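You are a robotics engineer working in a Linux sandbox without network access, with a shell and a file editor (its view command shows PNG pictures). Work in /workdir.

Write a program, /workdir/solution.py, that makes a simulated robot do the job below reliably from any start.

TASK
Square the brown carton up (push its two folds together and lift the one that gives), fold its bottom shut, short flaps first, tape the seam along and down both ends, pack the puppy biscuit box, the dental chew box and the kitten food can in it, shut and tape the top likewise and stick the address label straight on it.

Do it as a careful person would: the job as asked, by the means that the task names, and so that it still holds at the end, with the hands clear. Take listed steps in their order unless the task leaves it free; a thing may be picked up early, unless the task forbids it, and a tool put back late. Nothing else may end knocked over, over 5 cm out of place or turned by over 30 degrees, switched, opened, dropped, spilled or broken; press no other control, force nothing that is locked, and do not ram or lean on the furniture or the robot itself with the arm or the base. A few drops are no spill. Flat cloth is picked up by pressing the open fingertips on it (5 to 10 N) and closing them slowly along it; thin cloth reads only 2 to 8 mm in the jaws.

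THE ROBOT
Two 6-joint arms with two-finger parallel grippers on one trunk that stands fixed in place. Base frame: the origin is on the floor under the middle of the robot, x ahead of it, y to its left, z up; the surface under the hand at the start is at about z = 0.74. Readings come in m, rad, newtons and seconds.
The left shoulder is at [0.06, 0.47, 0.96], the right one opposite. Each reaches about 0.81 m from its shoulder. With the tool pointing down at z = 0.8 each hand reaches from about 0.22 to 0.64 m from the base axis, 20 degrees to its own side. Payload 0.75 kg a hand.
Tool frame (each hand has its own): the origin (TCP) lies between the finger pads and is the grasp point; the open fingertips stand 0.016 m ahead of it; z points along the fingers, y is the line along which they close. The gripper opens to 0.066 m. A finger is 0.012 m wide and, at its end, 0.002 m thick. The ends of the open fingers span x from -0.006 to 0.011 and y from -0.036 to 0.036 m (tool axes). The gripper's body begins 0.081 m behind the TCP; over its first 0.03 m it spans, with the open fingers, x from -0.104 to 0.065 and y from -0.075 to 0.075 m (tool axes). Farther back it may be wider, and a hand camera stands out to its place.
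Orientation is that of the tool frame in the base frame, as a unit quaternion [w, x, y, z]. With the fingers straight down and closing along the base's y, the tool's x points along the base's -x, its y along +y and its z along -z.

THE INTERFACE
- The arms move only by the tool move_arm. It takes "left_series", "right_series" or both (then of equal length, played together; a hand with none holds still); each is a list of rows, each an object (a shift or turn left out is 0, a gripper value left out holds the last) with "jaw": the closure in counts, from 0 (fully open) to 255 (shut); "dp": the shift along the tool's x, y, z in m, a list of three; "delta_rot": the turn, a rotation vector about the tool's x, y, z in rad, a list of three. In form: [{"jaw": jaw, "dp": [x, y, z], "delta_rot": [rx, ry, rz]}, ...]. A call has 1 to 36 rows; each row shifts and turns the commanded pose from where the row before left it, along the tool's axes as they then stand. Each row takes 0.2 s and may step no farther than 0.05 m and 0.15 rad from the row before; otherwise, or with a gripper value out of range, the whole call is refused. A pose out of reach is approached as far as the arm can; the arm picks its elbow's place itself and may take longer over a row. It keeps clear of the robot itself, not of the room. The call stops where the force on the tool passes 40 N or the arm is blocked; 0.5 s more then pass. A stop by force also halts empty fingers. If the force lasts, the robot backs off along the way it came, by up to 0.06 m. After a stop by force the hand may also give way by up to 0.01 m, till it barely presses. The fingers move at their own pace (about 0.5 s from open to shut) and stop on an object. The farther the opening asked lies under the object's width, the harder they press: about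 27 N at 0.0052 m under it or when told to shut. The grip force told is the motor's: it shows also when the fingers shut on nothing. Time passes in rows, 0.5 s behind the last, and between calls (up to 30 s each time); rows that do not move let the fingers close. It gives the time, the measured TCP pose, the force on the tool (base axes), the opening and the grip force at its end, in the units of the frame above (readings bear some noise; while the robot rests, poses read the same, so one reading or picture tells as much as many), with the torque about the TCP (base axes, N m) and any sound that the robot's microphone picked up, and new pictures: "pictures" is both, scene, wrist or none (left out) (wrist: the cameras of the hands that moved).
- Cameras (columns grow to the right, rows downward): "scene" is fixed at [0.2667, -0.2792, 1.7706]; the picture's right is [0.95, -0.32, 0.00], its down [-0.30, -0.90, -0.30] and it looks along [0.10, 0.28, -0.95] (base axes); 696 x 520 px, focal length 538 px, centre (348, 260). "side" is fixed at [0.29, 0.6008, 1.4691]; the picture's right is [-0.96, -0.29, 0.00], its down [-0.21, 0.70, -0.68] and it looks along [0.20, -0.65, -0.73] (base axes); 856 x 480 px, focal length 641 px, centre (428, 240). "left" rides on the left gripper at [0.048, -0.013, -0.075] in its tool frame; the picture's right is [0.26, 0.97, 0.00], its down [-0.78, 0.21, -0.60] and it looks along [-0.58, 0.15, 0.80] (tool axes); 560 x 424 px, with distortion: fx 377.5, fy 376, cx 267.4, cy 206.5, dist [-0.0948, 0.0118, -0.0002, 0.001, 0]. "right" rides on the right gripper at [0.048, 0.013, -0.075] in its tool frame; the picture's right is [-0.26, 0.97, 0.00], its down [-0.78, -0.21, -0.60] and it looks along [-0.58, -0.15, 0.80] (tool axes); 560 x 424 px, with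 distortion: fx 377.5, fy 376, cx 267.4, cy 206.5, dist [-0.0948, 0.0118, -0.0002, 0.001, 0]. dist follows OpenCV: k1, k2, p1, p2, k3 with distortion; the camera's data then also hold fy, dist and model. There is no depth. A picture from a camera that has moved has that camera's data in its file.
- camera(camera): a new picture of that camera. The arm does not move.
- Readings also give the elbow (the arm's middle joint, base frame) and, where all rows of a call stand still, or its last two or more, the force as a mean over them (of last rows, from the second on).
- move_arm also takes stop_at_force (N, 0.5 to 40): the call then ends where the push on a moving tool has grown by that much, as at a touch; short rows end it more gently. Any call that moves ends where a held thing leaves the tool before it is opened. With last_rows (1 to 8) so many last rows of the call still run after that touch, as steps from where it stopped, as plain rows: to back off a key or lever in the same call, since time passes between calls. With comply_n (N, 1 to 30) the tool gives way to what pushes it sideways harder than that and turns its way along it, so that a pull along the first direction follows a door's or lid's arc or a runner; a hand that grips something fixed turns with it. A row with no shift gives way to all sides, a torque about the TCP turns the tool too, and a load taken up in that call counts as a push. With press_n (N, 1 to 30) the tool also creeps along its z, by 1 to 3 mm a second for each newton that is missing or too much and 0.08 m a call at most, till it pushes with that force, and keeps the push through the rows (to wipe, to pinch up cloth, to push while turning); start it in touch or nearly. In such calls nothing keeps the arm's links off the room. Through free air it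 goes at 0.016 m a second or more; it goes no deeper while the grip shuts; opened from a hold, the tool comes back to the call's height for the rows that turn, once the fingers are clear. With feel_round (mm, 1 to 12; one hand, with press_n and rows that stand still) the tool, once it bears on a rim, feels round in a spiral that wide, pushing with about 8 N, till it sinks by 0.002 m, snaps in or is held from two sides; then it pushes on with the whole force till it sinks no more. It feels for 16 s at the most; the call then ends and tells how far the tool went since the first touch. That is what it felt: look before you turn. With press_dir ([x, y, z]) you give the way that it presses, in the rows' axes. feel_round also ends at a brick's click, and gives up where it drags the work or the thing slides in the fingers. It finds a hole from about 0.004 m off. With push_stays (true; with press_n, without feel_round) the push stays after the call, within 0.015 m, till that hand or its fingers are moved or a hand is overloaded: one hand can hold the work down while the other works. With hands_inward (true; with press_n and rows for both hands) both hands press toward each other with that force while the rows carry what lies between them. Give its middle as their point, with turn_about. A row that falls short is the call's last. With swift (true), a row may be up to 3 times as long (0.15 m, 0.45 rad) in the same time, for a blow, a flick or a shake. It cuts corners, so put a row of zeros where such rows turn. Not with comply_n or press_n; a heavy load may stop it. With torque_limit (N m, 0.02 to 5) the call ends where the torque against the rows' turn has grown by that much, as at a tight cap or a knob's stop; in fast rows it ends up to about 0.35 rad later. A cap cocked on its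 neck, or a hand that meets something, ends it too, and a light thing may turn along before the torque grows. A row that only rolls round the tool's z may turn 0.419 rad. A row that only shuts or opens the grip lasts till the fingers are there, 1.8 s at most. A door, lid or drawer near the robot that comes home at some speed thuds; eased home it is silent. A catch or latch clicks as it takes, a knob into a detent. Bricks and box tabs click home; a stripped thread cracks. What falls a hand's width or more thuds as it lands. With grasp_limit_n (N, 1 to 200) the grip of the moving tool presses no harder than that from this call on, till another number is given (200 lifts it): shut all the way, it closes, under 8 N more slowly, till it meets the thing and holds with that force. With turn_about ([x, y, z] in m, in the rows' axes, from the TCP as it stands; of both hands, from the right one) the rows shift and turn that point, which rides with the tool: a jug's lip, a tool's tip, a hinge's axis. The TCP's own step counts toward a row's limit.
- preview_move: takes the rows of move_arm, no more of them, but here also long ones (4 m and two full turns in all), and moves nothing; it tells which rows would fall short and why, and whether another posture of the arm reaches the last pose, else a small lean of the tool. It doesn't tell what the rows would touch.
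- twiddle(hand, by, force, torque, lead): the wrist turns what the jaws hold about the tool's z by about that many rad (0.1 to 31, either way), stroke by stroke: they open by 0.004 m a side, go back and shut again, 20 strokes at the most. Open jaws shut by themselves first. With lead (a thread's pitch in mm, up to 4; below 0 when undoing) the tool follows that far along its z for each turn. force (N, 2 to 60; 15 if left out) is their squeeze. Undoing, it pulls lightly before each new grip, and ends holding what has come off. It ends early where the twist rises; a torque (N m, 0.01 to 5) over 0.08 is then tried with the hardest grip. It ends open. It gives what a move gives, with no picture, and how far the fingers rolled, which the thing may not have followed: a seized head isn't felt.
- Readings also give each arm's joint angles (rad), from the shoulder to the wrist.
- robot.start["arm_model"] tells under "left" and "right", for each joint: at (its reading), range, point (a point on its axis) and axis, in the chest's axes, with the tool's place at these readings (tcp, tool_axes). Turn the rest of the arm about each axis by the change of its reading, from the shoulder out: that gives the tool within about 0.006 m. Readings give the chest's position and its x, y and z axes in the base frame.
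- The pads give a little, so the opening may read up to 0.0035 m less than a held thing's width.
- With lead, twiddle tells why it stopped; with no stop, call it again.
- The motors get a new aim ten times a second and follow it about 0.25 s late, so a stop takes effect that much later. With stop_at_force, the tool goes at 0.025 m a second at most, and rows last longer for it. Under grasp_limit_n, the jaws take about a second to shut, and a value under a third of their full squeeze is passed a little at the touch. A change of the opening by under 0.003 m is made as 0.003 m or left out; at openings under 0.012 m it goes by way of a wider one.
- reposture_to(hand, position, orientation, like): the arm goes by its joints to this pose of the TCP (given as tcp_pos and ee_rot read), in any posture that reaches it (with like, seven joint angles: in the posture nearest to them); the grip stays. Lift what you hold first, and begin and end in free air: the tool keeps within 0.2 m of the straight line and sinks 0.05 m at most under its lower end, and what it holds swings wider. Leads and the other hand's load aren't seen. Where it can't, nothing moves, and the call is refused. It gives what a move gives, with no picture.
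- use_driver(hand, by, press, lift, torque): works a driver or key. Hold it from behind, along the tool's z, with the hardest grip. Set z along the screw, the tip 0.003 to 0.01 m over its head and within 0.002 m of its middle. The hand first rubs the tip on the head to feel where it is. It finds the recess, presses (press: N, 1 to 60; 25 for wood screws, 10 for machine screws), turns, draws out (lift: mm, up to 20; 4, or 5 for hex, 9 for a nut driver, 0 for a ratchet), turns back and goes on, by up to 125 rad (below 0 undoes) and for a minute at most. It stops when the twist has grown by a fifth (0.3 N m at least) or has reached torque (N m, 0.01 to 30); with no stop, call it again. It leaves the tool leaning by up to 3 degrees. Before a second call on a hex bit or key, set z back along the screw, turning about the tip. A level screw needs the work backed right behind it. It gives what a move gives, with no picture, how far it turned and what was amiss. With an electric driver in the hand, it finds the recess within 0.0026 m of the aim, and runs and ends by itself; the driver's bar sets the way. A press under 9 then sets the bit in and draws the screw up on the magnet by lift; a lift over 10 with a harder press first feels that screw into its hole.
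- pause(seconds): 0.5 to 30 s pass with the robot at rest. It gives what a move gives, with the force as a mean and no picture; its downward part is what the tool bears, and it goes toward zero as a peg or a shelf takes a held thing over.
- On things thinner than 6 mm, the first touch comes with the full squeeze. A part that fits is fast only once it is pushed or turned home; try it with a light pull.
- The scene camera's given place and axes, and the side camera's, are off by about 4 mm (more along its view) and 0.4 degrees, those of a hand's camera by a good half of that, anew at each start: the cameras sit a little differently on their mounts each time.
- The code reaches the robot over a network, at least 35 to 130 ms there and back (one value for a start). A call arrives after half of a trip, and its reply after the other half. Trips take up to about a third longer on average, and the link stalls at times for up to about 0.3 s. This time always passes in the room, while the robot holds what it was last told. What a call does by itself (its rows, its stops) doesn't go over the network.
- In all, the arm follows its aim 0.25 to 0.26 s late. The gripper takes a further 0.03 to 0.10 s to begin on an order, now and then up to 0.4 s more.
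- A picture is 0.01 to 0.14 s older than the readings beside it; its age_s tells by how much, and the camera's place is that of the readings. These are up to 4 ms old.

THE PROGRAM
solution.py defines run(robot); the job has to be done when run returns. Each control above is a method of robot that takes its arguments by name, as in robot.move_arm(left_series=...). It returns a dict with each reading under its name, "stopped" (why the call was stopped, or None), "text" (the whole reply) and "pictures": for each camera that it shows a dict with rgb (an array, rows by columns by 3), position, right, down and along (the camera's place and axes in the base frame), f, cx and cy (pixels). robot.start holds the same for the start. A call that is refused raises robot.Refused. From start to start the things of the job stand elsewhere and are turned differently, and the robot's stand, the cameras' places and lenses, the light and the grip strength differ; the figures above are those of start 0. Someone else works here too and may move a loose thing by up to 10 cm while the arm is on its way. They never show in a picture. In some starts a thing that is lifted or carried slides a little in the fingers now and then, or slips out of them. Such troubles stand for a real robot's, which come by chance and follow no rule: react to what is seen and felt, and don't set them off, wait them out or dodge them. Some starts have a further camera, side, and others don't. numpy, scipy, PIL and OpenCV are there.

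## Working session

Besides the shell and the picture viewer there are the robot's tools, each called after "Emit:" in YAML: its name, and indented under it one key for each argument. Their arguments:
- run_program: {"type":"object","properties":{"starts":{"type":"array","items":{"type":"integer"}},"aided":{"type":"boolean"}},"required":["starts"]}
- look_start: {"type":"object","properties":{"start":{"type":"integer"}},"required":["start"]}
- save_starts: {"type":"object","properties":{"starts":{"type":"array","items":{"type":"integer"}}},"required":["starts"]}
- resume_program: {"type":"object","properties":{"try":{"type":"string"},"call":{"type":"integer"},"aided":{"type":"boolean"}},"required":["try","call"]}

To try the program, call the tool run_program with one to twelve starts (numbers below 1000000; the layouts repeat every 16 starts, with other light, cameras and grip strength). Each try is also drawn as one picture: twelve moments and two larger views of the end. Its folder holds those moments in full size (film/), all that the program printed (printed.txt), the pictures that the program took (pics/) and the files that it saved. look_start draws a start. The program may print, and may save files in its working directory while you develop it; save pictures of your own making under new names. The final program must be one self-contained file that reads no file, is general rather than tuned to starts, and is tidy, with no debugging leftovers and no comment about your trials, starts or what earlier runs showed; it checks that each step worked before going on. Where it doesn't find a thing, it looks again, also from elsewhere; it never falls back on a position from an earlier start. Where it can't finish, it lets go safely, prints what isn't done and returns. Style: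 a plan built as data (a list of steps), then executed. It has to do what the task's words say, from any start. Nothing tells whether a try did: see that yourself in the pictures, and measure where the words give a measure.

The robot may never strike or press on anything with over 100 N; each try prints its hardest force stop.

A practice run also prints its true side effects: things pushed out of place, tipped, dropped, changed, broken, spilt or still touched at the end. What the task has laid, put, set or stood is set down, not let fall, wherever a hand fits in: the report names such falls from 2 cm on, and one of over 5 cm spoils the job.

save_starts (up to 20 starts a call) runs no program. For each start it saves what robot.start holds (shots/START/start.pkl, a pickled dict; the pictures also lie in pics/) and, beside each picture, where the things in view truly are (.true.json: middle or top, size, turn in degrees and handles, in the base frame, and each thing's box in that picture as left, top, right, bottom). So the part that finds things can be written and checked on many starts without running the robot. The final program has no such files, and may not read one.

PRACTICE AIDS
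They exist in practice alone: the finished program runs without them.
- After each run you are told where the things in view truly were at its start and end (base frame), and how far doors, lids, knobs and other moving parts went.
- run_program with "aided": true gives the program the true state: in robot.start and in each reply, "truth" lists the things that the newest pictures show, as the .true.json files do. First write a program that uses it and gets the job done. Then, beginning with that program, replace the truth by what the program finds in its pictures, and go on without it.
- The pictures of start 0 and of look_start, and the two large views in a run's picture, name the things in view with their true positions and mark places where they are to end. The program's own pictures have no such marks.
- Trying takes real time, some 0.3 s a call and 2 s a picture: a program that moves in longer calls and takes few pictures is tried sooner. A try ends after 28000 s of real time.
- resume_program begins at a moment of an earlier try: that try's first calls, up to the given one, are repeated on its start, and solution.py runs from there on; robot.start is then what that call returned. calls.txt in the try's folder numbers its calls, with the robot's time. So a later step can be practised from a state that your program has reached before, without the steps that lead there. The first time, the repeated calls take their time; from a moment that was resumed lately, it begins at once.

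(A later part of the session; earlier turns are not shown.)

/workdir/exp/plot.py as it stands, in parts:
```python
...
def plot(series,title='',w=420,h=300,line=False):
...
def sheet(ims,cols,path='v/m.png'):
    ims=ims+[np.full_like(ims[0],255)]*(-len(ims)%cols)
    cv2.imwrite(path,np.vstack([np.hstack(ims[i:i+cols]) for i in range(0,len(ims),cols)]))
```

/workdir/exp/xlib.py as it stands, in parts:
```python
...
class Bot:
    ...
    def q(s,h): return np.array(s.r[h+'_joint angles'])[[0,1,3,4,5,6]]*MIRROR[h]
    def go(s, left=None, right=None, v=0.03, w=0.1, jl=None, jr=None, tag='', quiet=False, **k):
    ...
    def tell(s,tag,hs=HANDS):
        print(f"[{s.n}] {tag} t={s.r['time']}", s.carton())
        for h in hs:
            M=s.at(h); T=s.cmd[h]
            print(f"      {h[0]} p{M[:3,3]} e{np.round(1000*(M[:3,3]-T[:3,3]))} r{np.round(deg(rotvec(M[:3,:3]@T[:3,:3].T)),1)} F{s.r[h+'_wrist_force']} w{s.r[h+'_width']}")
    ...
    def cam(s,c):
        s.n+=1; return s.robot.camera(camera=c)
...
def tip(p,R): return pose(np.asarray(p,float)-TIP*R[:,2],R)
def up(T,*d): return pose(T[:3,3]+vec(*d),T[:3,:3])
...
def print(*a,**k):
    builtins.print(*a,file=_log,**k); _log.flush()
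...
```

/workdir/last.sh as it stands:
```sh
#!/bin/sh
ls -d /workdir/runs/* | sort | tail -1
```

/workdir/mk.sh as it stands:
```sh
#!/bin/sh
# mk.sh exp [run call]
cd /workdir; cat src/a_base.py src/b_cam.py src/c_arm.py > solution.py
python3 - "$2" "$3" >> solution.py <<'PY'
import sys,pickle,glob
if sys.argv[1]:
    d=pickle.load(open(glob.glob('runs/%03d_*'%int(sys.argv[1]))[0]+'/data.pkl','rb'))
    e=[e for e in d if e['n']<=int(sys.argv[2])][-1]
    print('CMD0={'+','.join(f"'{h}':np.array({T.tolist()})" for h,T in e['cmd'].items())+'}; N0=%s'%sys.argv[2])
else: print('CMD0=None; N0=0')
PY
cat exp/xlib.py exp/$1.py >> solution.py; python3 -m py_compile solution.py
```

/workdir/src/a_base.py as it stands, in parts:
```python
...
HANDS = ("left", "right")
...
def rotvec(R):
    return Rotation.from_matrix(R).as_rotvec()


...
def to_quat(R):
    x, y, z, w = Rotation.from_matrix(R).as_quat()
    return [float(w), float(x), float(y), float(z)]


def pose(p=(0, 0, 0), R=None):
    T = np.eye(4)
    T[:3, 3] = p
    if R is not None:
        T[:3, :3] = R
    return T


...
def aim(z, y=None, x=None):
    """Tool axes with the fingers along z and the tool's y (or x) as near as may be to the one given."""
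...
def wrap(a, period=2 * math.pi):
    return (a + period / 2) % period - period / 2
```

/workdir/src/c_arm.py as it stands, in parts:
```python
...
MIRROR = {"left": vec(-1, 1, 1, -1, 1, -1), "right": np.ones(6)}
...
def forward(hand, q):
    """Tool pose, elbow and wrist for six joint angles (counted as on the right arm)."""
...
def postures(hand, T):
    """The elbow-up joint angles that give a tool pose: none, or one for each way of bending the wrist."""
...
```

```bash
cd /workdir; R=$(./last.sh); cat $R/log.txt
```

```text
   STOP stopped in row 6 (left hand): the force on the tool changed by as much
[3] ltouch t=6.2 C[0.46, -0.113, 0.742] yaw-90.0 tilt0 bw=178.0 lw=2.0 
      l p[ 0.304 -0.091  0.756] e[3. 2. 0.] r[ 0.5 -0.1  0.2] F[-0.6, -1.2, 1.2] w0.0
   STOP stopped in row 9 (right hand): the force on the tool changed by as muc
[4] rtouch t=8.5 C[0.46, -0.113, 0.742] yaw-90.0 tilt0 bw=178.0 lw=2.0 
      r p[ 0.423 -0.42   0.755] e[ 3.  6. -0.] r[ 1.1 -0.5 -0.1] F[1.0, 0.8, 2.9] w0.0
[21] pushed t=23.7 C[0.468, -0.123, 0.742] yaw-90.0 tilt0 bw=178.0 lw=2.0 
      l p[ 0.327 -0.103  0.766] e[ -1. -10.  25.] r[-1.8 -0.9 -0.4] F[-4.5, 6.4, 14.8] w0.0
      r p[ 0.42  -0.42   0.757] e[-0.  6. -3.] r[1.1 0.2 0.1] F[1.2, 0.5, -0.5] w0.0
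[22] pin t=25.6 C[0.471, -0.128, 0.742] yaw-90.0 tilt0 bw=178.0 lw=2.0 
      l p[ 0.329 -0.107  0.759] e[  5. -21.  41.] r[-4.3 -1.6  0. ] F[-2.5, -0.7, 17.4] w0.0
[23] fold t=27.6 C[0.474, -0.117, 0.742] yaw-90.0 tilt0 bw=178.0 lw=2.0 
      r p[ 0.421 -0.411  0.758] e[  2. -13.  -2.] r[ 0.5  0.2 -1.8] F[-1.6, -8.1, 0.9] w0.0
      l p[ 0.331 -0.106  0.759] e[  7. -20.  41.] r[-4.3 -1.6  0.2] F[-2.0, -0.9, 17.5] w0.0
[24] arc 8 t=28.9 C[0.474, -0.114, 0.742] yaw-90.0 tilt0 bw=178.0 lw=2.0 
      r p[ 0.417 -0.392  0.772] e[-3.  5. -6.] r[0.8 0.7 0.1] F[0.8, -0.4, -2.4] w0.0
      l p[ 0.332 -0.106  0.759] e[  8. -20.  40.] r[-4.4 -1.6  0.3] F[-1.3, -1.7, 17.5] w0.0
[25] arc 16 t=30.1 C[0.474, -0.114, 0.742] yaw-90.0 tilt0 bw=178.0 lw=2.0 
      r p[ 0.417 -0.389  0.795] e[-3.  3. -6.] r[ 0.9  0.8 -0.1] F[-0.4, -1.1, -1.7] w0.0
      l p[ 0.332 -0.106  0.759] e[  8. -20.  40.] r[-4.4 -1.6  0.3] F[-1.4, -1.4, 18.1] w0.0
[26] arc 30 t=31.9 C[0.474, -0.114, 0.742] yaw-90.0 tilt0 bw=178.0 lw=2.0 
      r p[ 0.416 -0.374  0.834] e[-4.  2. -6.] r[ 0.8  0.9 -0.1] F[0.2, -0.8, -2.5] w0.0
      l p[ 0.332 -0.106  0.759] e[  8. -20.  40.] r[-4.4 -1.6  0.3] F[-1.3, -0.8, 18.1] w0.0
[27] arc 45 t=33.7 C[0.474, -0.114, 0.742] yaw-90.0 tilt0 bw=178.0 lw=2.0 
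      r p[ 0.416 -0.349  0.868] e[-4.  0. -7.] r[ 0.6  0.8 -0.1] F[0.0, -0.6, -1.2] w0.0
      l p[ 0.332 -0.106  0.759] e[  8. -20.  40.] r[-4.4 -1.6  0.3] F[-1.8, -1.2, 18.7] w0.0
```

```bash
cd /workdir; cat > exp/e16.py <<'EOF'
def main(b):
    rng=np.random.default_rng(1)
    C={'left':[([0.33,0.2,0.95],[0,0,-1]),([0.42,0.05,0.93],[0.2,-0.5,-1]),([0.36,-0.08,0.95],[0.4,-1,-1]),([0.5,0.15,0.95],[0.5,-0.2,-1])],
       'right':[([0.33,-0.45,0.95],[0,0,-1]),([0.42,-0.3,0.93],[0.2,0.3,-1]),([0.40,-0.35,0.95],[0.8,0.4,-1]),([0.45,-0.2,0.95],[0,0.3,-1])]}
    for k in range(4):
        T={h:pose(C[h][k][0],aim(C[h][k][1],y=Y)) for h in HANDS}
        for h in ('right','left'):
            if k in (0,2):
                b.r=b.robot.reposture_to(hand=h,position=T[h][:3,3].tolist(),orientation=to_quat(T[h][:3,:3])); b.n+=1; b.cmd[h]=T[h]; b.tell('rep',(h,))
            else: b.go(**{h:T[h]})
        q0={h:min(postures(h,T[h]),key=lambda q:np.abs(q-b.q(h)).sum()) for h in HANDS}
        for i in range(24):
            a=0.04 if i<16 else 0.012
            P={h:forward(h,q0[h]+rng.uniform(-a,a,6))[0] for h in HANDS}
            b.go(**P,v=0.03 if i%2 else 0.01,quiet=True,tag='id')
EOF
./mk.sh e16
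```

```text
(no output)
```

Emit:
run_program:
  starts: [0,1]

```text
start 0: the program ran to its end; ended at 119 s after 104 calls; force stops 0; side effects: none; picture: runs/019_start0/film.png
truly, at the start (base frame, m): brown carton middle [0.46, -0.113, 0.742], turned -90.0 degrees; puppy biscuit box middle [0.445, 0.137, 0.759], turned -86.0 degrees; brown carton inside top [0.415, -0.113, 0.828], turned -90.0 degrees; dental chew box middle [0.316, 0.192, 0.756], turned 68.0 degrees; kitten food can middle [0.369, 0.095, 0.759], turned -88.0 degrees; address label middle [0.575, 0.147, 0.815], turned -90.0 degrees; brown carton left bottom flap middle [0.37, -0.077, 0.749], turned to 0.0 degrees (shut 90.0, open 0.0); brown carton front bottom flap middle [0.366, -0.113, 0.742], turned to 0.0 degrees (shut 90.0, open 0.0); brown carton left wall middle [0.46, -0.077, 0.749], turned to 2.0 degrees (shut 90.0, open 0.0); orange ball middle [0.327, 0.301, 0.762], turned -90.0 degrees; brown carton back bottom flap middle [0.366, -0.282, 0.752], turned to 0.0 degrees (shut 90.0, open 0.0); blue ball middle [0.389, 0.301, 0.762], turned -90.0 degrees; brown carton back wall middle [0.46, -0.282, 0.752], turned to 178.0 degrees (shut 90.0, open 0.0); brown carton left top flap middle [0.55, -0.077, 0.749], turned to 0.0 degrees (shut 90.0, open 0.0); brown carton front top flap middle [0.554, -0.113, 0.742], turned to 0.0 degrees (shut 90.0, open 0.0); thumb nut middle [0.47, 0.27, 0.747], turned -90.0 degrees
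truly, at the end (base frame, m): brown carton middle [0.46, -0.113, 0.742], turned -90.0 degrees; puppy biscuit box middle [0.445, 0.137, 0.759], turned -86.0 degrees; brown carton inside top [0.415, -0.113, 0.828], turned -90.0 degrees; dental chew box middle [0.316, 0.192, 0.756], turned 68.0 degrees; kitten food can middle [0.369, 0.095, 0.759], turned -88.0 degrees; address label middle [0.575, 0.147, 0.815], turned -90.0 degrees; label feeder middle [0.601, 0.147, 0.777], turned -90.0 degrees; pompom teaser middle [0.56, 0.267, 0.778], turned -90.0 degrees; brown carton back wall middle [0.46, -0.282, 0.752], turned to 178.0 degrees (shut 90.0, open 0.0); thumb nut middle [0.47, 0.27, 0.747], turned -90.0 degrees; brown carton back bottom flap middle [0.366, -0.282, 0.752], turned to 0.0 degrees (shut 90.0, open 0.0); brown carton left wall middle [0.46, -0.077, 0.749], turned to 2.0 degrees (shut 90.0, open 0.0); brown carton back top flap middle [0.554, -0.282, 0.752], turned to 0.0 degrees (shut 90.0, open 0.0); brown carton front bottom flap middle [0.366, -0.113, 0.742], turned to 0.0 degrees (shut 90.0, open 0.0); brown carton front top flap middle [0.554, -0.113, 0.742], turned to 0.0 degrees (shut 90.0, open 0.0); brown carton left bottom flap middle [0.37, -0.077, 0.749], turned to 0.0 degrees (shut 90.0, open 0.0)
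truly, parts that move: brown carton left bottom flap turns from 90 (shut) to 0 (open) degrees: 0 at the start, 0 to 0 on the way, 0 at the end; brown carton front bottom flap turns from 90 (shut) to 0 (open) degrees: 0 at the start, 0 to 0 on the way, 0 at the end; brown carton left wall turns from 90 (shut) to 0 (open) degrees: 2 at the start, 2 to 2 on the way, 2 at the end; brown carton back bottom flap turns from 90 (shut) to 0 (open) degrees: 0 at the start, 0 to 0 on the way, 0 at the end; brown carton back wall turns from 90 (shut) to 0 (open) degrees: 178 at the start, 178 to 178 on the way, 178 at the end; brown carton left top flap turns from 90 (shut) to 0 (open) degrees: 0 at the start, 0 to 0 on the way, 0 at the end; brown carton front top flap turns from 90 (shut) to 0 (open) degrees: 0 at the start, 0 to 0 on the way, 0 at the end; brown carton back top flap turns from 90 (shut) to 0 (open) degrees: 0 at the start, 0 to 0 on the way, 0 at the end

start 1: the program ran to its end; ended at 116 s after 104 calls; force stops 0; side effects: none; picture: runs/019_start1/film.png
truly, at the start (base frame, m): brown carton middle [0.46, -0.113, 0.742], turned -90.0 degrees; puppy biscuit box middle [0.481, 0.086, 0.759], turned 70.0 degrees; brown carton inside top [0.415, -0.113, 0.828], turned -90.0 degrees; dental chew box middle [0.313, 0.223, 0.756], turned 93.0 degrees; kitten food can middle [0.317, 0.087, 0.759], turned 77.0 degrees; address label middle [0.575, 0.147, 0.815], turned -90.0 degrees; brown carton left bottom flap middle [0.37, -0.077, 0.749], turned to 0.0 degrees (shut 90.0, open 0.0); brown carton front bottom flap middle [0.366, -0.113, 0.742], turned to 0.0 degrees (shut 90.0, open 0.0); brown carton back bottom flap middle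 [0.366, -0.282, 0.752], turned to 0.0 degrees (shut 90.0, open 0.0); brown carton left wall middle [0.46, -0.077, 0.749], turned to 2.0 degrees (shut 90.0, open 0.0); orange ball middle [0.327, 0.301, 0.762], turned -90.0 degrees; brown carton right bottom flap middle [0.37, -0.318, 0.745], turned to -0.0 degrees (shut 90.0, open 0.0); brown carton back wall middle [0.46, -0.282, 0.752], turned to 178.0 degrees (shut 90.0, open 0.0); blue ball middle [0.389, 0.301, 0.762], turned -90.0 degrees; brown carton right wall middle [0.46, -0.318, 0.745], turned to 2.0 degrees (shut 90.0, open 0.0); brown carton left top flap middle [0.55, -0.077, 0.749], turned to 0.0 degrees (shut 90.0, open 0.0)
truly, at the end (base frame, m): brown carton middle [0.46, -0.113, 0.742], turned -90.0 degrees; puppy biscuit box middle [0.481, 0.086, 0.759], turned 70.0 degrees; brown carton inside top [0.415, -0.113, 0.828], turned -90.0 degrees; dental chew box middle [0.313, 0.223, 0.756], turned 93.0 degrees; kitten food can middle [0.317, 0.087, 0.759], turned 77.0 degrees; address label middle [0.575, 0.147, 0.815], turned -90.0 degrees; label feeder middle [0.601, 0.147, 0.777], turned -90.0 degrees; brown carton back wall middle [0.46, -0.282, 0.752], turned to 178.0 degrees (shut 90.0, open 0.0); pompom teaser middle [0.56, 0.267, 0.778], turned -90.0 degrees; brown carton back bottom flap middle [0.366, -0.282, 0.752], turned to 0.0 degrees (shut 90.0, open 0.0); brown carton left wall middle [0.46, -0.077, 0.749], turned to 2.0 degrees (shut 90.0, open 0.0); thumb nut middle [0.47, 0.27, 0.747], turned -90.0 degrees; brown carton front bottom flap middle [0.366, -0.113, 0.742], turned to 0.0 degrees (shut 90.0, open 0.0); brown carton right wall middle [0.46, -0.318, 0.745], turned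 to 2.0 degrees (shut 90.0, open 0.0); brown carton back top flap middle [0.554, -0.282, 0.752], turned to 0.0 degrees (shut 90.0, open 0.0); brown carton left bottom flap middle [0.37, -0.077, 0.749], turned to 0.0 degrees (shut 90.0, open 0.0)
truly, parts that move: brown carton left bottom flap turns from 90 (shut) to 0 (open) degrees: 0 at the start, 0 to 0 on the way, 0 at the end; brown carton front bottom flap turns from 90 (shut) to 0 (open) degrees: 0 at the start, 0 to 0 on the way, 0 at the end; brown carton back bottom flap turns from 90 (shut) to 0 (open) degrees: 0 at the start, 0 to 0 on the way, 0 at the end; brown carton left wall turns from 90 (shut) to 0 (open) degrees: 2 at the start, 2 to 2 on the way, 2 at the end; brown carton right bottom flap turns from 90 (shut) to 0 (open) degrees: -0 at the start, -0 to -0 on the way, -0 at the end; brown carton back wall turns from 90 (shut) to 0 (open) degrees: 178 at the start, 178 to 178 on the way, 178 at the end; brown carton right wall turns from 90 (shut) to 0 (open) degrees: 2 at the start, 2 to 2 on the way, 2 at the end; brown carton left top flap turns from 90 (shut) to 0 (open) degrees: 0 at the start, 0 to 0 on the way, 0 at the end
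```

```bash
cd /workdir; cat > exp/fitf.py <<'EOF'
import pickle,glob
exec(open('src/a_base.py').read()); exec(open('src/c_arm.py').read()); exec(open('exp/plot.py').read())
np.set_printoptions(suppress=True,precision=4,linewidth=200)
ims=[]
for s in (0,1):
  D=pickle.load(open(f'runs/019_start{s}/data.pkl','rb'))
  for h in HANDS:
    Q=[];C=[];K=[];k=0;ln=0
    for e in D:
        if e['tag']!='id': continue
        if e['n']!=ln+1: k+=1
        ln=e['n']; r=e['r']
        q=np.array(r[h+'_joint angles'])[[0,1,3,4,5,6]]*MIRROR[h]
        Q.append(q); C.append(min(postures(h,e['cmd'][h]),key=lambda a:np.abs(wrap(a-q)).sum())); K.append(k)
    Q=np.array(Q);C=np.array(C);K=np.array(K); E=C-Q; dQ=np.diff(Q,axis=0,prepend=Q[:1])
    for k in range(1,5):
        m=(K==k); m[np.argmax(m)]=False; o=''
        for i in range(6):
            p=m&(dQ[:,i]>0.006); n=m&(dQ[:,i]<-0.006)
            o+=f' |{1000*(E[p,i].mean()-E[n,i].mean())/2:5.1f} b{1000*(E[p,i].mean()+E[n,i].mean())/2:5.1f} s{1000*np.hypot(E[p,i].std(),E[n,i].std())/1.41:3.1f}'
        print(s,h[0],k,o)
    if s==0: ims+=[plot([(dQ[(K==k),i][1:],E[(K==k),i][1:]) for k in range(1,5)],f'{h} q{i}',330,230) for i in range(6)]
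sheet(ims,4)
EOF
python3 exp/fitf.py; head -20 runs/019_start0/log.txt
```

```text
0 l 1  |  4.1 b  0.6 s1.5 |  9.6 b-16.4 s2.0 |  6.4 b -7.6 s2.4 |  2.4 b  0.1 s2.8 |  1.6 b  0.7 s3.8 |  6.2 b -0.6 s3.3
0 l 2  |  2.5 b -0.0 s2.0 | 12.3 b-24.5 s1.3 |  5.4 b -5.2 s2.5 |  0.6 b -2.7 s4.0 |  1.5 b -5.3 s2.6 |  5.0 b  1.1 s5.1
0 l 3  |  3.0 b -0.8 s2.3 | 14.7 b-23.1 s2.9 |  6.7 b -9.1 s2.3 |  4.0 b -0.4 s7.9 |  1.5 b -2.4 s4.0 |  4.4 b -1.0 s7.9
0 l 4  |  3.7 b  0.3 s1.9 | 13.3 b-19.6 s2.2 |  8.4 b-12.5 s3.1 |  1.5 b -0.1 s3.0 |  1.2 b -0.5 s3.0 |  4.6 b -0.8 s3.1
0 r 1  |  5.0 b -1.6 s2.3 |  7.7 b-11.7 s1.9 |  7.8 b -6.8 s1.8 |  2.1 b  0.8 s1.8 |  1.0 b -0.8 s2.3 |  5.7 b  0.6 s3.4
0 r 2  |  4.1 b -0.2 s1.7 |  9.5 b-13.5 s1.6 |  7.5 b -8.5 s2.1 |  3.9 b -0.0 s4.0 |  1.4 b -1.3 s2.8 |  4.3 b  0.3 s3.4
0 r 3  |  3.8 b  1.1 s1.7 |  7.2 b-10.8 s2.5 |  7.8 b -8.0 s2.2 | -3.6 b -0.4 s11.3 |  2.6 b -4.4 s3.8 | -1.6 b  6.3 s12.3
0 r 4  |  3.6 b  1.1 s1.0 | 12.2 b-21.3 s1.9 |  8.2 b -6.1 s4.3 |  3.2 b  0.6 s2.2 |  1.4 b -1.9 s4.0 |  4.6 b  1.9 s2.5
1 l 1  |  5.4 b  0.6 s1.6 | 10.9 b-17.7 s2.0 |  7.7 b -8.5 s3.7 |  3.1 b  0.3 s2.3 |  3.1 b -0.7 s3.1 |  4.0 b -0.3 s2.2
1 l 2  |  4.9 b -0.3 s1.7 | 14.5 b-24.4 s1.6 |  8.6 b -6.1 s4.8 |  2.8 b -2.2 s2.9 |  2.5 b -4.0 s4.8 |  4.0 b  0.7 s2.4
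1 l 3  |  4.1 b -0.7 s1.8 | 14.3 b-24.1 s1.5 |  7.5 b -8.7 s4.1 | -0.6 b  0.0 s6.6 | -0.6 b -3.2 s4.0 |  1.1 b -5.2 s6.5
1 l 4  |  5.0 b  0.7 s1.4 | 14.0 b-21.7 s1.7 |  6.2 b-10.3 s3.2 |  1.0 b  1.1 s2.6 |  2.1 b -3.1 s4.9 |  5.4 b -0.8 s3.0
1 r 1  |  3.7 b -0.6 s3.3 |  7.0 b -9.8 s1.9 |  7.5 b -7.2 s1.7 |  1.9 b  0.7 s3.1 |  1.8 b -1.0 s2.0 |  4.3 b  1.6 s5.2
1 r 2  |  3.8 b -0.5 s1.5 |  8.6 b-13.9 s2.1 |  7.5 b -8.9 s2.7 |  2.3 b  0.2 s3.2 |  2.1 b -2.3 s2.5 |  4.8 b  0.5 s3.5
1 r 3  |  2.4 b  0.4 s2.6 |  7.0 b-10.2 s1.9 |  6.7 b -8.1 s2.7 | -4.1 b -2.1 s14.7 |  2.6 b -3.2 s3.5 | -3.1 b  5.1 s15.6
1 r 4  |  3.2 b  1.0 s1.3 | 11.6 b-20.0 s1.2 |  7.2 b -7.0 s1.7 |  2.6 b  1.3 s1.7 |  1.2 b -0.9 s3.4 |  3.2 b  2.1 s2.3
[1] rep t=1.9 
      r p[ 0.33  -0.449  0.946] e[-1.  1. -4.] r[-0.1  1.1 -0.1] F[3.3, 0.2, 0.2] w0.066
[2] rep t=3.2 
      l p[0.329 0.2   0.94 ] e[ -1.  -1. -10.] r[1.3 1.1 0. ] F[2.5, -2.7, -0.8] w0.066
[27]  t=29.8 
      r p[ 0.412 -0.304  0.924] e[-8. -4. -6.] r[-0.8  1.6  0. ] F[-3.0, -0.2, -0.5] w0.066
[28]  t=31.6 
      l p[0.417 0.057 0.919] e[ -3.   7. -11.] r[1.8 1.4 0.6] F[-2.6, 2.5, 0.5] w0.066
[53] rep t=58.5 
      r p[ 0.399 -0.349  0.943] e[-1.  1. -7.] r[-0.5  1.5  0.2] F[3.7, 0.5, -1.0] w0.066
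[54] rep t=59.7 
      l p[ 0.356 -0.076  0.937] e[ -4.   4. -13.] r[ 1.7  0.8 -0.5] F[-1.7, 2.6, 0.9] w0.066
[79]  t=90.2 
      r p[ 0.446 -0.204  0.941] e[-4. -4. -9.] r[-0.8  0.9  0.2] F[-4.6, -0.9, 0.1] w0.066
[80]  t=92.8 
      l p[0.495 0.153 0.929] e[ -5.   3. -21.] r[1.3 2.2 0.4] F[-0.4, 0.2, -1.3] w0.066
```

View /workdir/v/m.png

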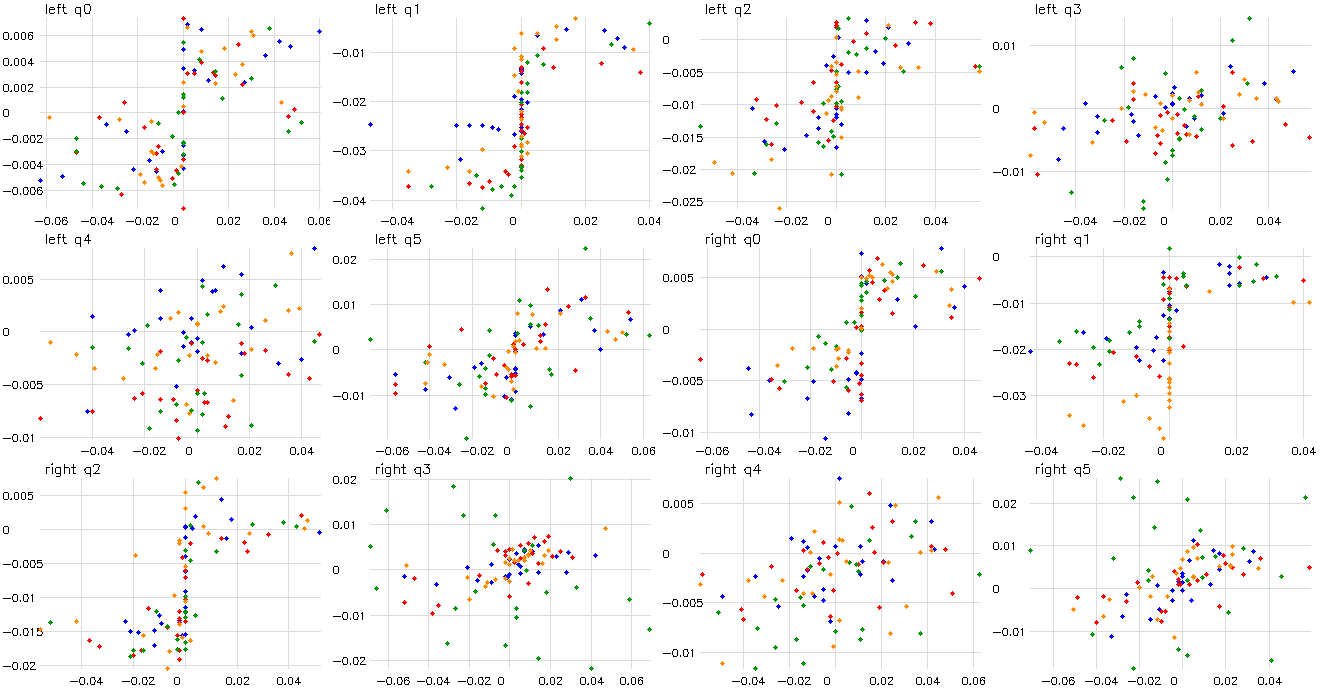

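```bash
cd /workdir; cat > exp/fitg.py <<'EOF'
import pickle,glob
exec(open('src/a_base.py').read()); exec(open('src/c_arm.py').read()); exec(open('exp/plot.py').read())
np.set_printoptions(suppress=True,precision=4,linewidth=200)
def jac(h,q):
    T=forward(h,q)[0]; J=np.zeros((6,6))
    for i in range(6):
        d=np.zeros(6); d[i]=1e-5; U=forward(h,q+d)[0]
        J[:3,i]=(U[:3,3]-T[:3,3])/1e-5; J[3:,i]=rotvec(U[:3,:3]@T[:3,:3].T)/1e-5
    return J
ims=[]
for s in (0,):
  D=pickle.load(open(f'runs/019_start{s}/data.pkl','rb'))
  for h in HANDS:
    E=[];TAU=[];K=[];k=0;ln=0
    for e in D:
        if e['tag']!='id': continue
        if e['n']!=ln+1: k+=1
        ln=e['n']; r=e['r']
        q=np.array(r[h+'_joint angles'])[[0,1,3,4,5,6]]*MIRROR[h]
        E.append(min(postures(h,e['cmd'][h]),key=lambda a:np.abs(wrap(a-q)).sum())-q); K.append(k)
        TAU.append(-jac(h,q).T@np.r_[r[h+'_wrist_force'],r[h+'_moment']])
    E=np.array(E);TAU=np.array(TAU);K=np.array(K)
    ims+=[plot([(E[(K==k),i],TAU[(K==k),i]) for k in range(1,5)],f'{h} q{i}',330,230) for i in range(6)]
sheet(ims,4)
EOF
python3 exp/fitg.py
```

```text
(no output)
```

View /workdir/v/m.png

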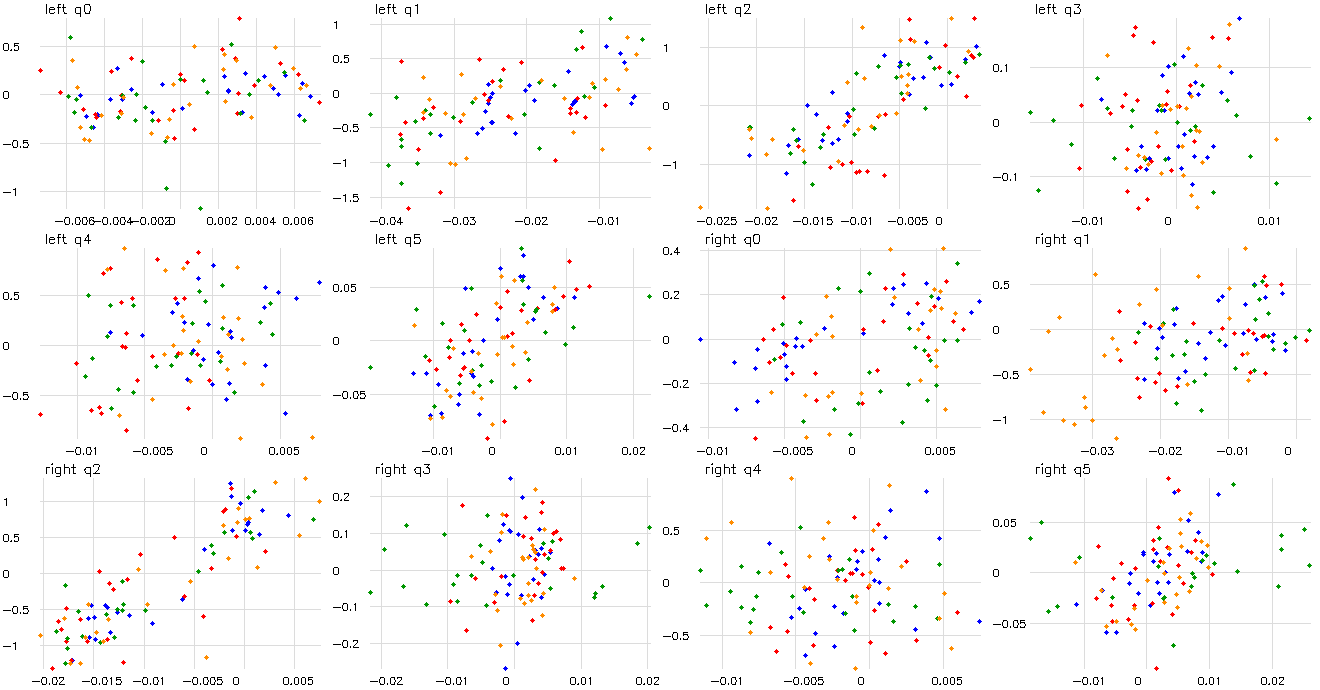

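```bash
cd /workdir; cat > exp/e17.py <<'EOF'
def main(b):
    C={'left':[([0.30,0.03],[0,0,-1]),([0.52,0.04],[0.4,-0.5,-1]),([0.30,-0.06],[0.2,-0.7,-1])],
       'right':[([0.295,-0.42],[0,0,-1]),([0.62,-0.3],[0.5,0.2,-1]),([0.30,-0.25],[0.1,0.5,-1])]}
    for k in range(3):
        T={h:tip(C[h][k][0]+[0.86],aim(C[h][k][1],y=Y)) for h in HANDS}
        for h in ('right','left'):
            b.r=b.robot.reposture_to(hand=h,position=T[h][:3,3].tolist(),orientation=to_quat(T[h][:3,:3])); b.n+=1; b.cmd[h]=T[h]
        b.go(**{h:up(T[h],0,0,-0.10) for h in HANDS},jl=255,jr=255,tag='id')
        done=set()
        for i in range(30):
            done|={h for h in HANDS if b.r[h+'_wrist_force'][2]>19}
            if len(done)==2: break
            b.go(**{h:up(b.cmd[h],0,0,0 if h in done else -0.003) for h in HANDS},tag='press',quiet=True)
        b.tell('pressed')
        for d in ((0.004,0),(-0.004,0),(-0.004,0),(0.004,0),(0,0.005),(0,-0.005),(0,-0.005),(0,0.005)):
            for j in range(2): b.go(**{h:up(b.cmd[h],*d,0) for h in HANDS},tag='side',quiet=True)
        b.cam('scene'); b.go(**{h:b.cmd[h] for h in HANDS},tag='after cam')
        for i in range(10): b.go(**{h:up(b.cmd[h],0,0,0.005) for h in HANDS},tag='unload',quiet=True)
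        b.go(**{h:up(b.cmd[h],0,0,0.12) for h in HANDS},tag='id')
EOF
./mk.sh e17
```

```text
(no output)
```

Emit:
run_program:
  starts: [0]
  aided: true

```text
start 0: the program ran to its end; ended at 112 s after 124 calls; force stops 2, the hardest at 44 N; side effects: none; picture: runs/020_start0/film.png
truly, at the start (base frame, m): brown carton middle [0.46, -0.113, 0.742], turned -90.0 degrees; puppy biscuit box middle [0.445, 0.137, 0.759], turned -86.0 degrees; brown carton inside top [0.415, -0.113, 0.828], turned -90.0 degrees; dental chew box middle [0.316, 0.192, 0.756], turned 68.0 degrees; kitten food can middle [0.369, 0.095, 0.759], turned -88.0 degrees; address label middle [0.575, 0.147, 0.815], turned -90.0 degrees; brown carton left bottom flap middle [0.37, -0.077, 0.749], turned to 0.0 degrees (shut 90.0, open 0.0); brown carton front bottom flap middle [0.366, -0.113, 0.742], turned to 0.0 degrees (shut 90.0, open 0.0); brown carton left wall middle [0.46, -0.077, 0.749], turned to 2.0 degrees (shut 90.0, open 0.0); orange ball middle [0.327, 0.301, 0.762], turned -90.0 degrees; brown carton back bottom flap middle [0.366, -0.282, 0.752], turned to 0.0 degrees (shut 90.0, open 0.0); blue ball middle [0.389, 0.301, 0.762], turned -90.0 degrees; brown carton back wall middle [0.46, -0.282, 0.752], turned to 178.0 degrees (shut 90.0, open 0.0); brown carton left top flap middle [0.55, -0.077, 0.749], turned to 0.0 degrees (shut 90.0, open 0.0); brown carton front top flap middle [0.554, -0.113, 0.742], turned to 0.0 degrees (shut 90.0, open 0.0); thumb nut middle [0.47, 0.27, 0.747], turned -90.0 degrees
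truly, at the end (base frame, m): brown carton middle [0.46, -0.112, 0.742], turned -90.0 degrees; puppy biscuit box middle [0.445, 0.137, 0.759], turned -86.0 degrees; brown carton inside top [0.415, -0.112, 0.828], turned -90.0 degrees; dental chew box middle [0.316, 0.192, 0.756], turned 68.0 degrees; kitten food can middle [0.369, 0.095, 0.759], turned -88.0 degrees; address label middle [0.575, 0.147, 0.815], turned -90.0 degrees; brown carton left bottom flap middle [0.37, -0.077, 0.749], turned to 0.0 degrees (shut 90.0, open 0.0); brown carton back bottom flap middle [0.365, -0.282, 0.752], turned to 0.0 degrees (shut 90.0, open 0.0); brown carton front bottom flap middle [0.366, -0.112, 0.742], turned to 0.0 degrees (shut 90.0, open 0.0); brown carton left wall middle [0.46, -0.077, 0.749], turned to 2.0 degrees (shut 90.0, open 0.0); brown carton back wall middle [0.459, -0.282, 0.752], turned to 178.0 degrees (shut 90.0, open 0.0); brown carton left top flap middle [0.55, -0.078, 0.749], turned to 0.0 degrees (shut 90.0, open 0.0); brown carton back top flap middle [0.553, -0.283, 0.751], turned to 0.4 degrees (shut 90.0, open 0.0); brown carton front top flap middle [0.554, -0.113, 0.742], turned to 0.0 degrees (shut 90.0, open 0.0); red tape gun middle [0.474, -0.515, 0.769], turned 5.0 degrees; orange ball middle [0.327, 0.301, 0.762], turned -90.0 degrees
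truly, parts that move: brown carton left bottom flap turns from 90 (shut) to 0 (open) degrees: 0 at the start, 0 to 0 on the way, 0 at the end; brown carton front bottom flap turns from 90 (shut) to 0 (open) degrees: 0 at the start, 0 to 0 on the way, 0 at the end; brown carton left wall turns from 90 (shut) to 0 (open) degrees: 2 at the start, 2 to 2 on the way, 2 at the end; brown carton back bottom flap turns from 90 (shut) to 0 (open) degrees: 0 at the start, 0 to 0 on the way, 0 at the end; brown carton back wall turns from 90 (shut) to 0 (open) degrees: 178 at the start, 178 to 178 on the way, 178 at the end; brown carton left top flap turns from 90 (shut) to 0 (open) degrees: 0 at the start, 0 to 0 on the way, 0 at the end; brown carton front top flap turns from 90 (shut) to 0 (open) degrees: 0 at the start, 0 to 0 on the way, 0 at the end; brown carton back top flap turns from 90 (shut) to 0 (open) degrees: 0 at the start, 0 to 0.4 on the way, 0.4 at the end
```

```bash
cd /workdir; R=$(./last.sh); cat $R/log.txt | grep -v "^\["
```

```text
      l p[0.299 0.034 0.771] e[-1.  4. -5.] r[ 0.9  0.3 -0.1] F[0.6, -0.2, 1.7] w0.0
      r p[ 0.294 -0.42   0.776] e[-1.  0.  0.] r[ 0.1  0.2 -0.1] F[0.8, 0.8, 1.5] w0.0
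      l p[0.3   0.034 0.753] e[-0.  4. 10.] r[ 0.5  0.2 -0.1] F[-4.6, 10.1, 22.3] w0.0
      r p[ 0.294 -0.421  0.755] e[-1. -1.  3.] r[ 0.1  0.1 -0.2] F[-4.8, -0.7, 29.6] w0.0
   STOP stopped in row 1 (left hand): the force on the tool passed its limit a
   TXT left_mean force: [3.02, -5.64, 1.21]
   TXT right_mean force: [-1.08, -0.79, 1.34]
      l p[0.3   0.037 0.753] e[-0.  2. 10.] r[1.3 0.7 0.2] F[2.0, -4.6, 1.6] w0.0005
      r p[ 0.292 -0.413  0.756] e[-3.  2.  4.] r[0.2 0.2 1.1] F[-1.6, -0.6, 1.7] w0.0
      l p[0.299 0.039 0.912] e[-1.  4. -1.] r[2.9 1.6 0.1] F[-0.2, -0.6, -2.4] w0.0
      r p[ 0.29  -0.411  0.919] e[-5.  4. -3.] r[0.2 1.1 1.3] F[-0.2, 0.1, -1.7] w0.0
      l p[0.511 0.05  0.766] e[-4.  3. -7.] r[0.7 1.  0.4] F[-0.5, -0.3, 1.2] w0.0
      r p[ 0.608 -0.307  0.769] e[-5. -4. -5.] r[-0.2  1.  -0.3] F[0.3, 0.4, 1.3] w0.0
      l p[0.513 0.049 0.756] e[-1.  2.  7.] r[-0.1  0.5  0.3] F[-11.3, 11.2, 19.6] w0.0
      r p[ 0.61  -0.306  0.756] e[-3. -3.  6.] r[-0.1  0.7 -0.2] F[-17.5, -5.3, 21.1] w0.0
   TXT left_mean force: [-0.57, -0.02, 12.6]
   TXT right_mean force: [-4.98, -2.48, 12.93]
      l p[0.518 0.043 0.756] e[ 4. -4.  7.] r[-0.8 -0.7  0.3] F[-0.3, -0.5, 13.5] w0.0
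      r p[ 0.616 -0.304  0.756] e[ 3. -1.  6.] r[ 0.1 -0.6 -0.1] F[-4.5, -1.7, 12.4] w0.0
      l p[0.508 0.051 0.889] e[ -7.   5. -31.] r[ 2.1  2.2 -0.2] F[0.5, -0.1, -2.6] w0.0
      r p[ 0.607 -0.305  0.892] e[ -6.  -3. -28.] r[-0.9  2.9  0.1] F[0.4, 0.5, -0.9] w0.0
      l p[ 0.295 -0.048  0.767] e[-2.  3. -6.] r[ 0.9  0.4 -0.1] F[-0.2, -0.5, 0.4] w0.0
      r p[ 0.298 -0.258  0.773] e[-0. -1. -1.] r[-0.2  0.2  0.3] F[1.2, 0.5, 1.2] w0.0
      l p[ 0.296 -0.049  0.752] e[-1.  2.  6.] r[-0.   0.3  0.2] F[-5.9, 14.2, 21.4] w0.0
      r p[ 0.297 -0.259  0.755] e[-1. -2.  2.] r[ 0.1  0.  -0.3] F[-5.6, -6.7, 19.0] w0.0
   STOP stopped in row 1 (right hand): the force on the tool passed its limit 
   TXT left_mean force: [1.52, -4.41, 0.63]
   TXT right_mean force: [-2.4, -6.16, 9.48]
      l p[ 0.294 -0.056  0.752] e[-3. -5.  6.] r[-0.5  0.1 -0.4] F[1.5, -3.4, -0.6] w0.0
      r p[ 0.296 -0.264  0.756] e[-3. -7.  3.] r[ 0.2  0.4 -0.3] F[-2.2, -6.5, 9.8] w0.0
      l p[ 0.292 -0.048  0.91 ] e[-5.  3. -6.] r[ 1.2  0.8 -0.9] F[1.3, -0.3, -2.2] w0.0
      r p[ 0.29  -0.262  0.918] e[-9. -5. -5.] r[-0.3  1.2  0.7] F[0.0, -0.4, -1.9] w0.0
```

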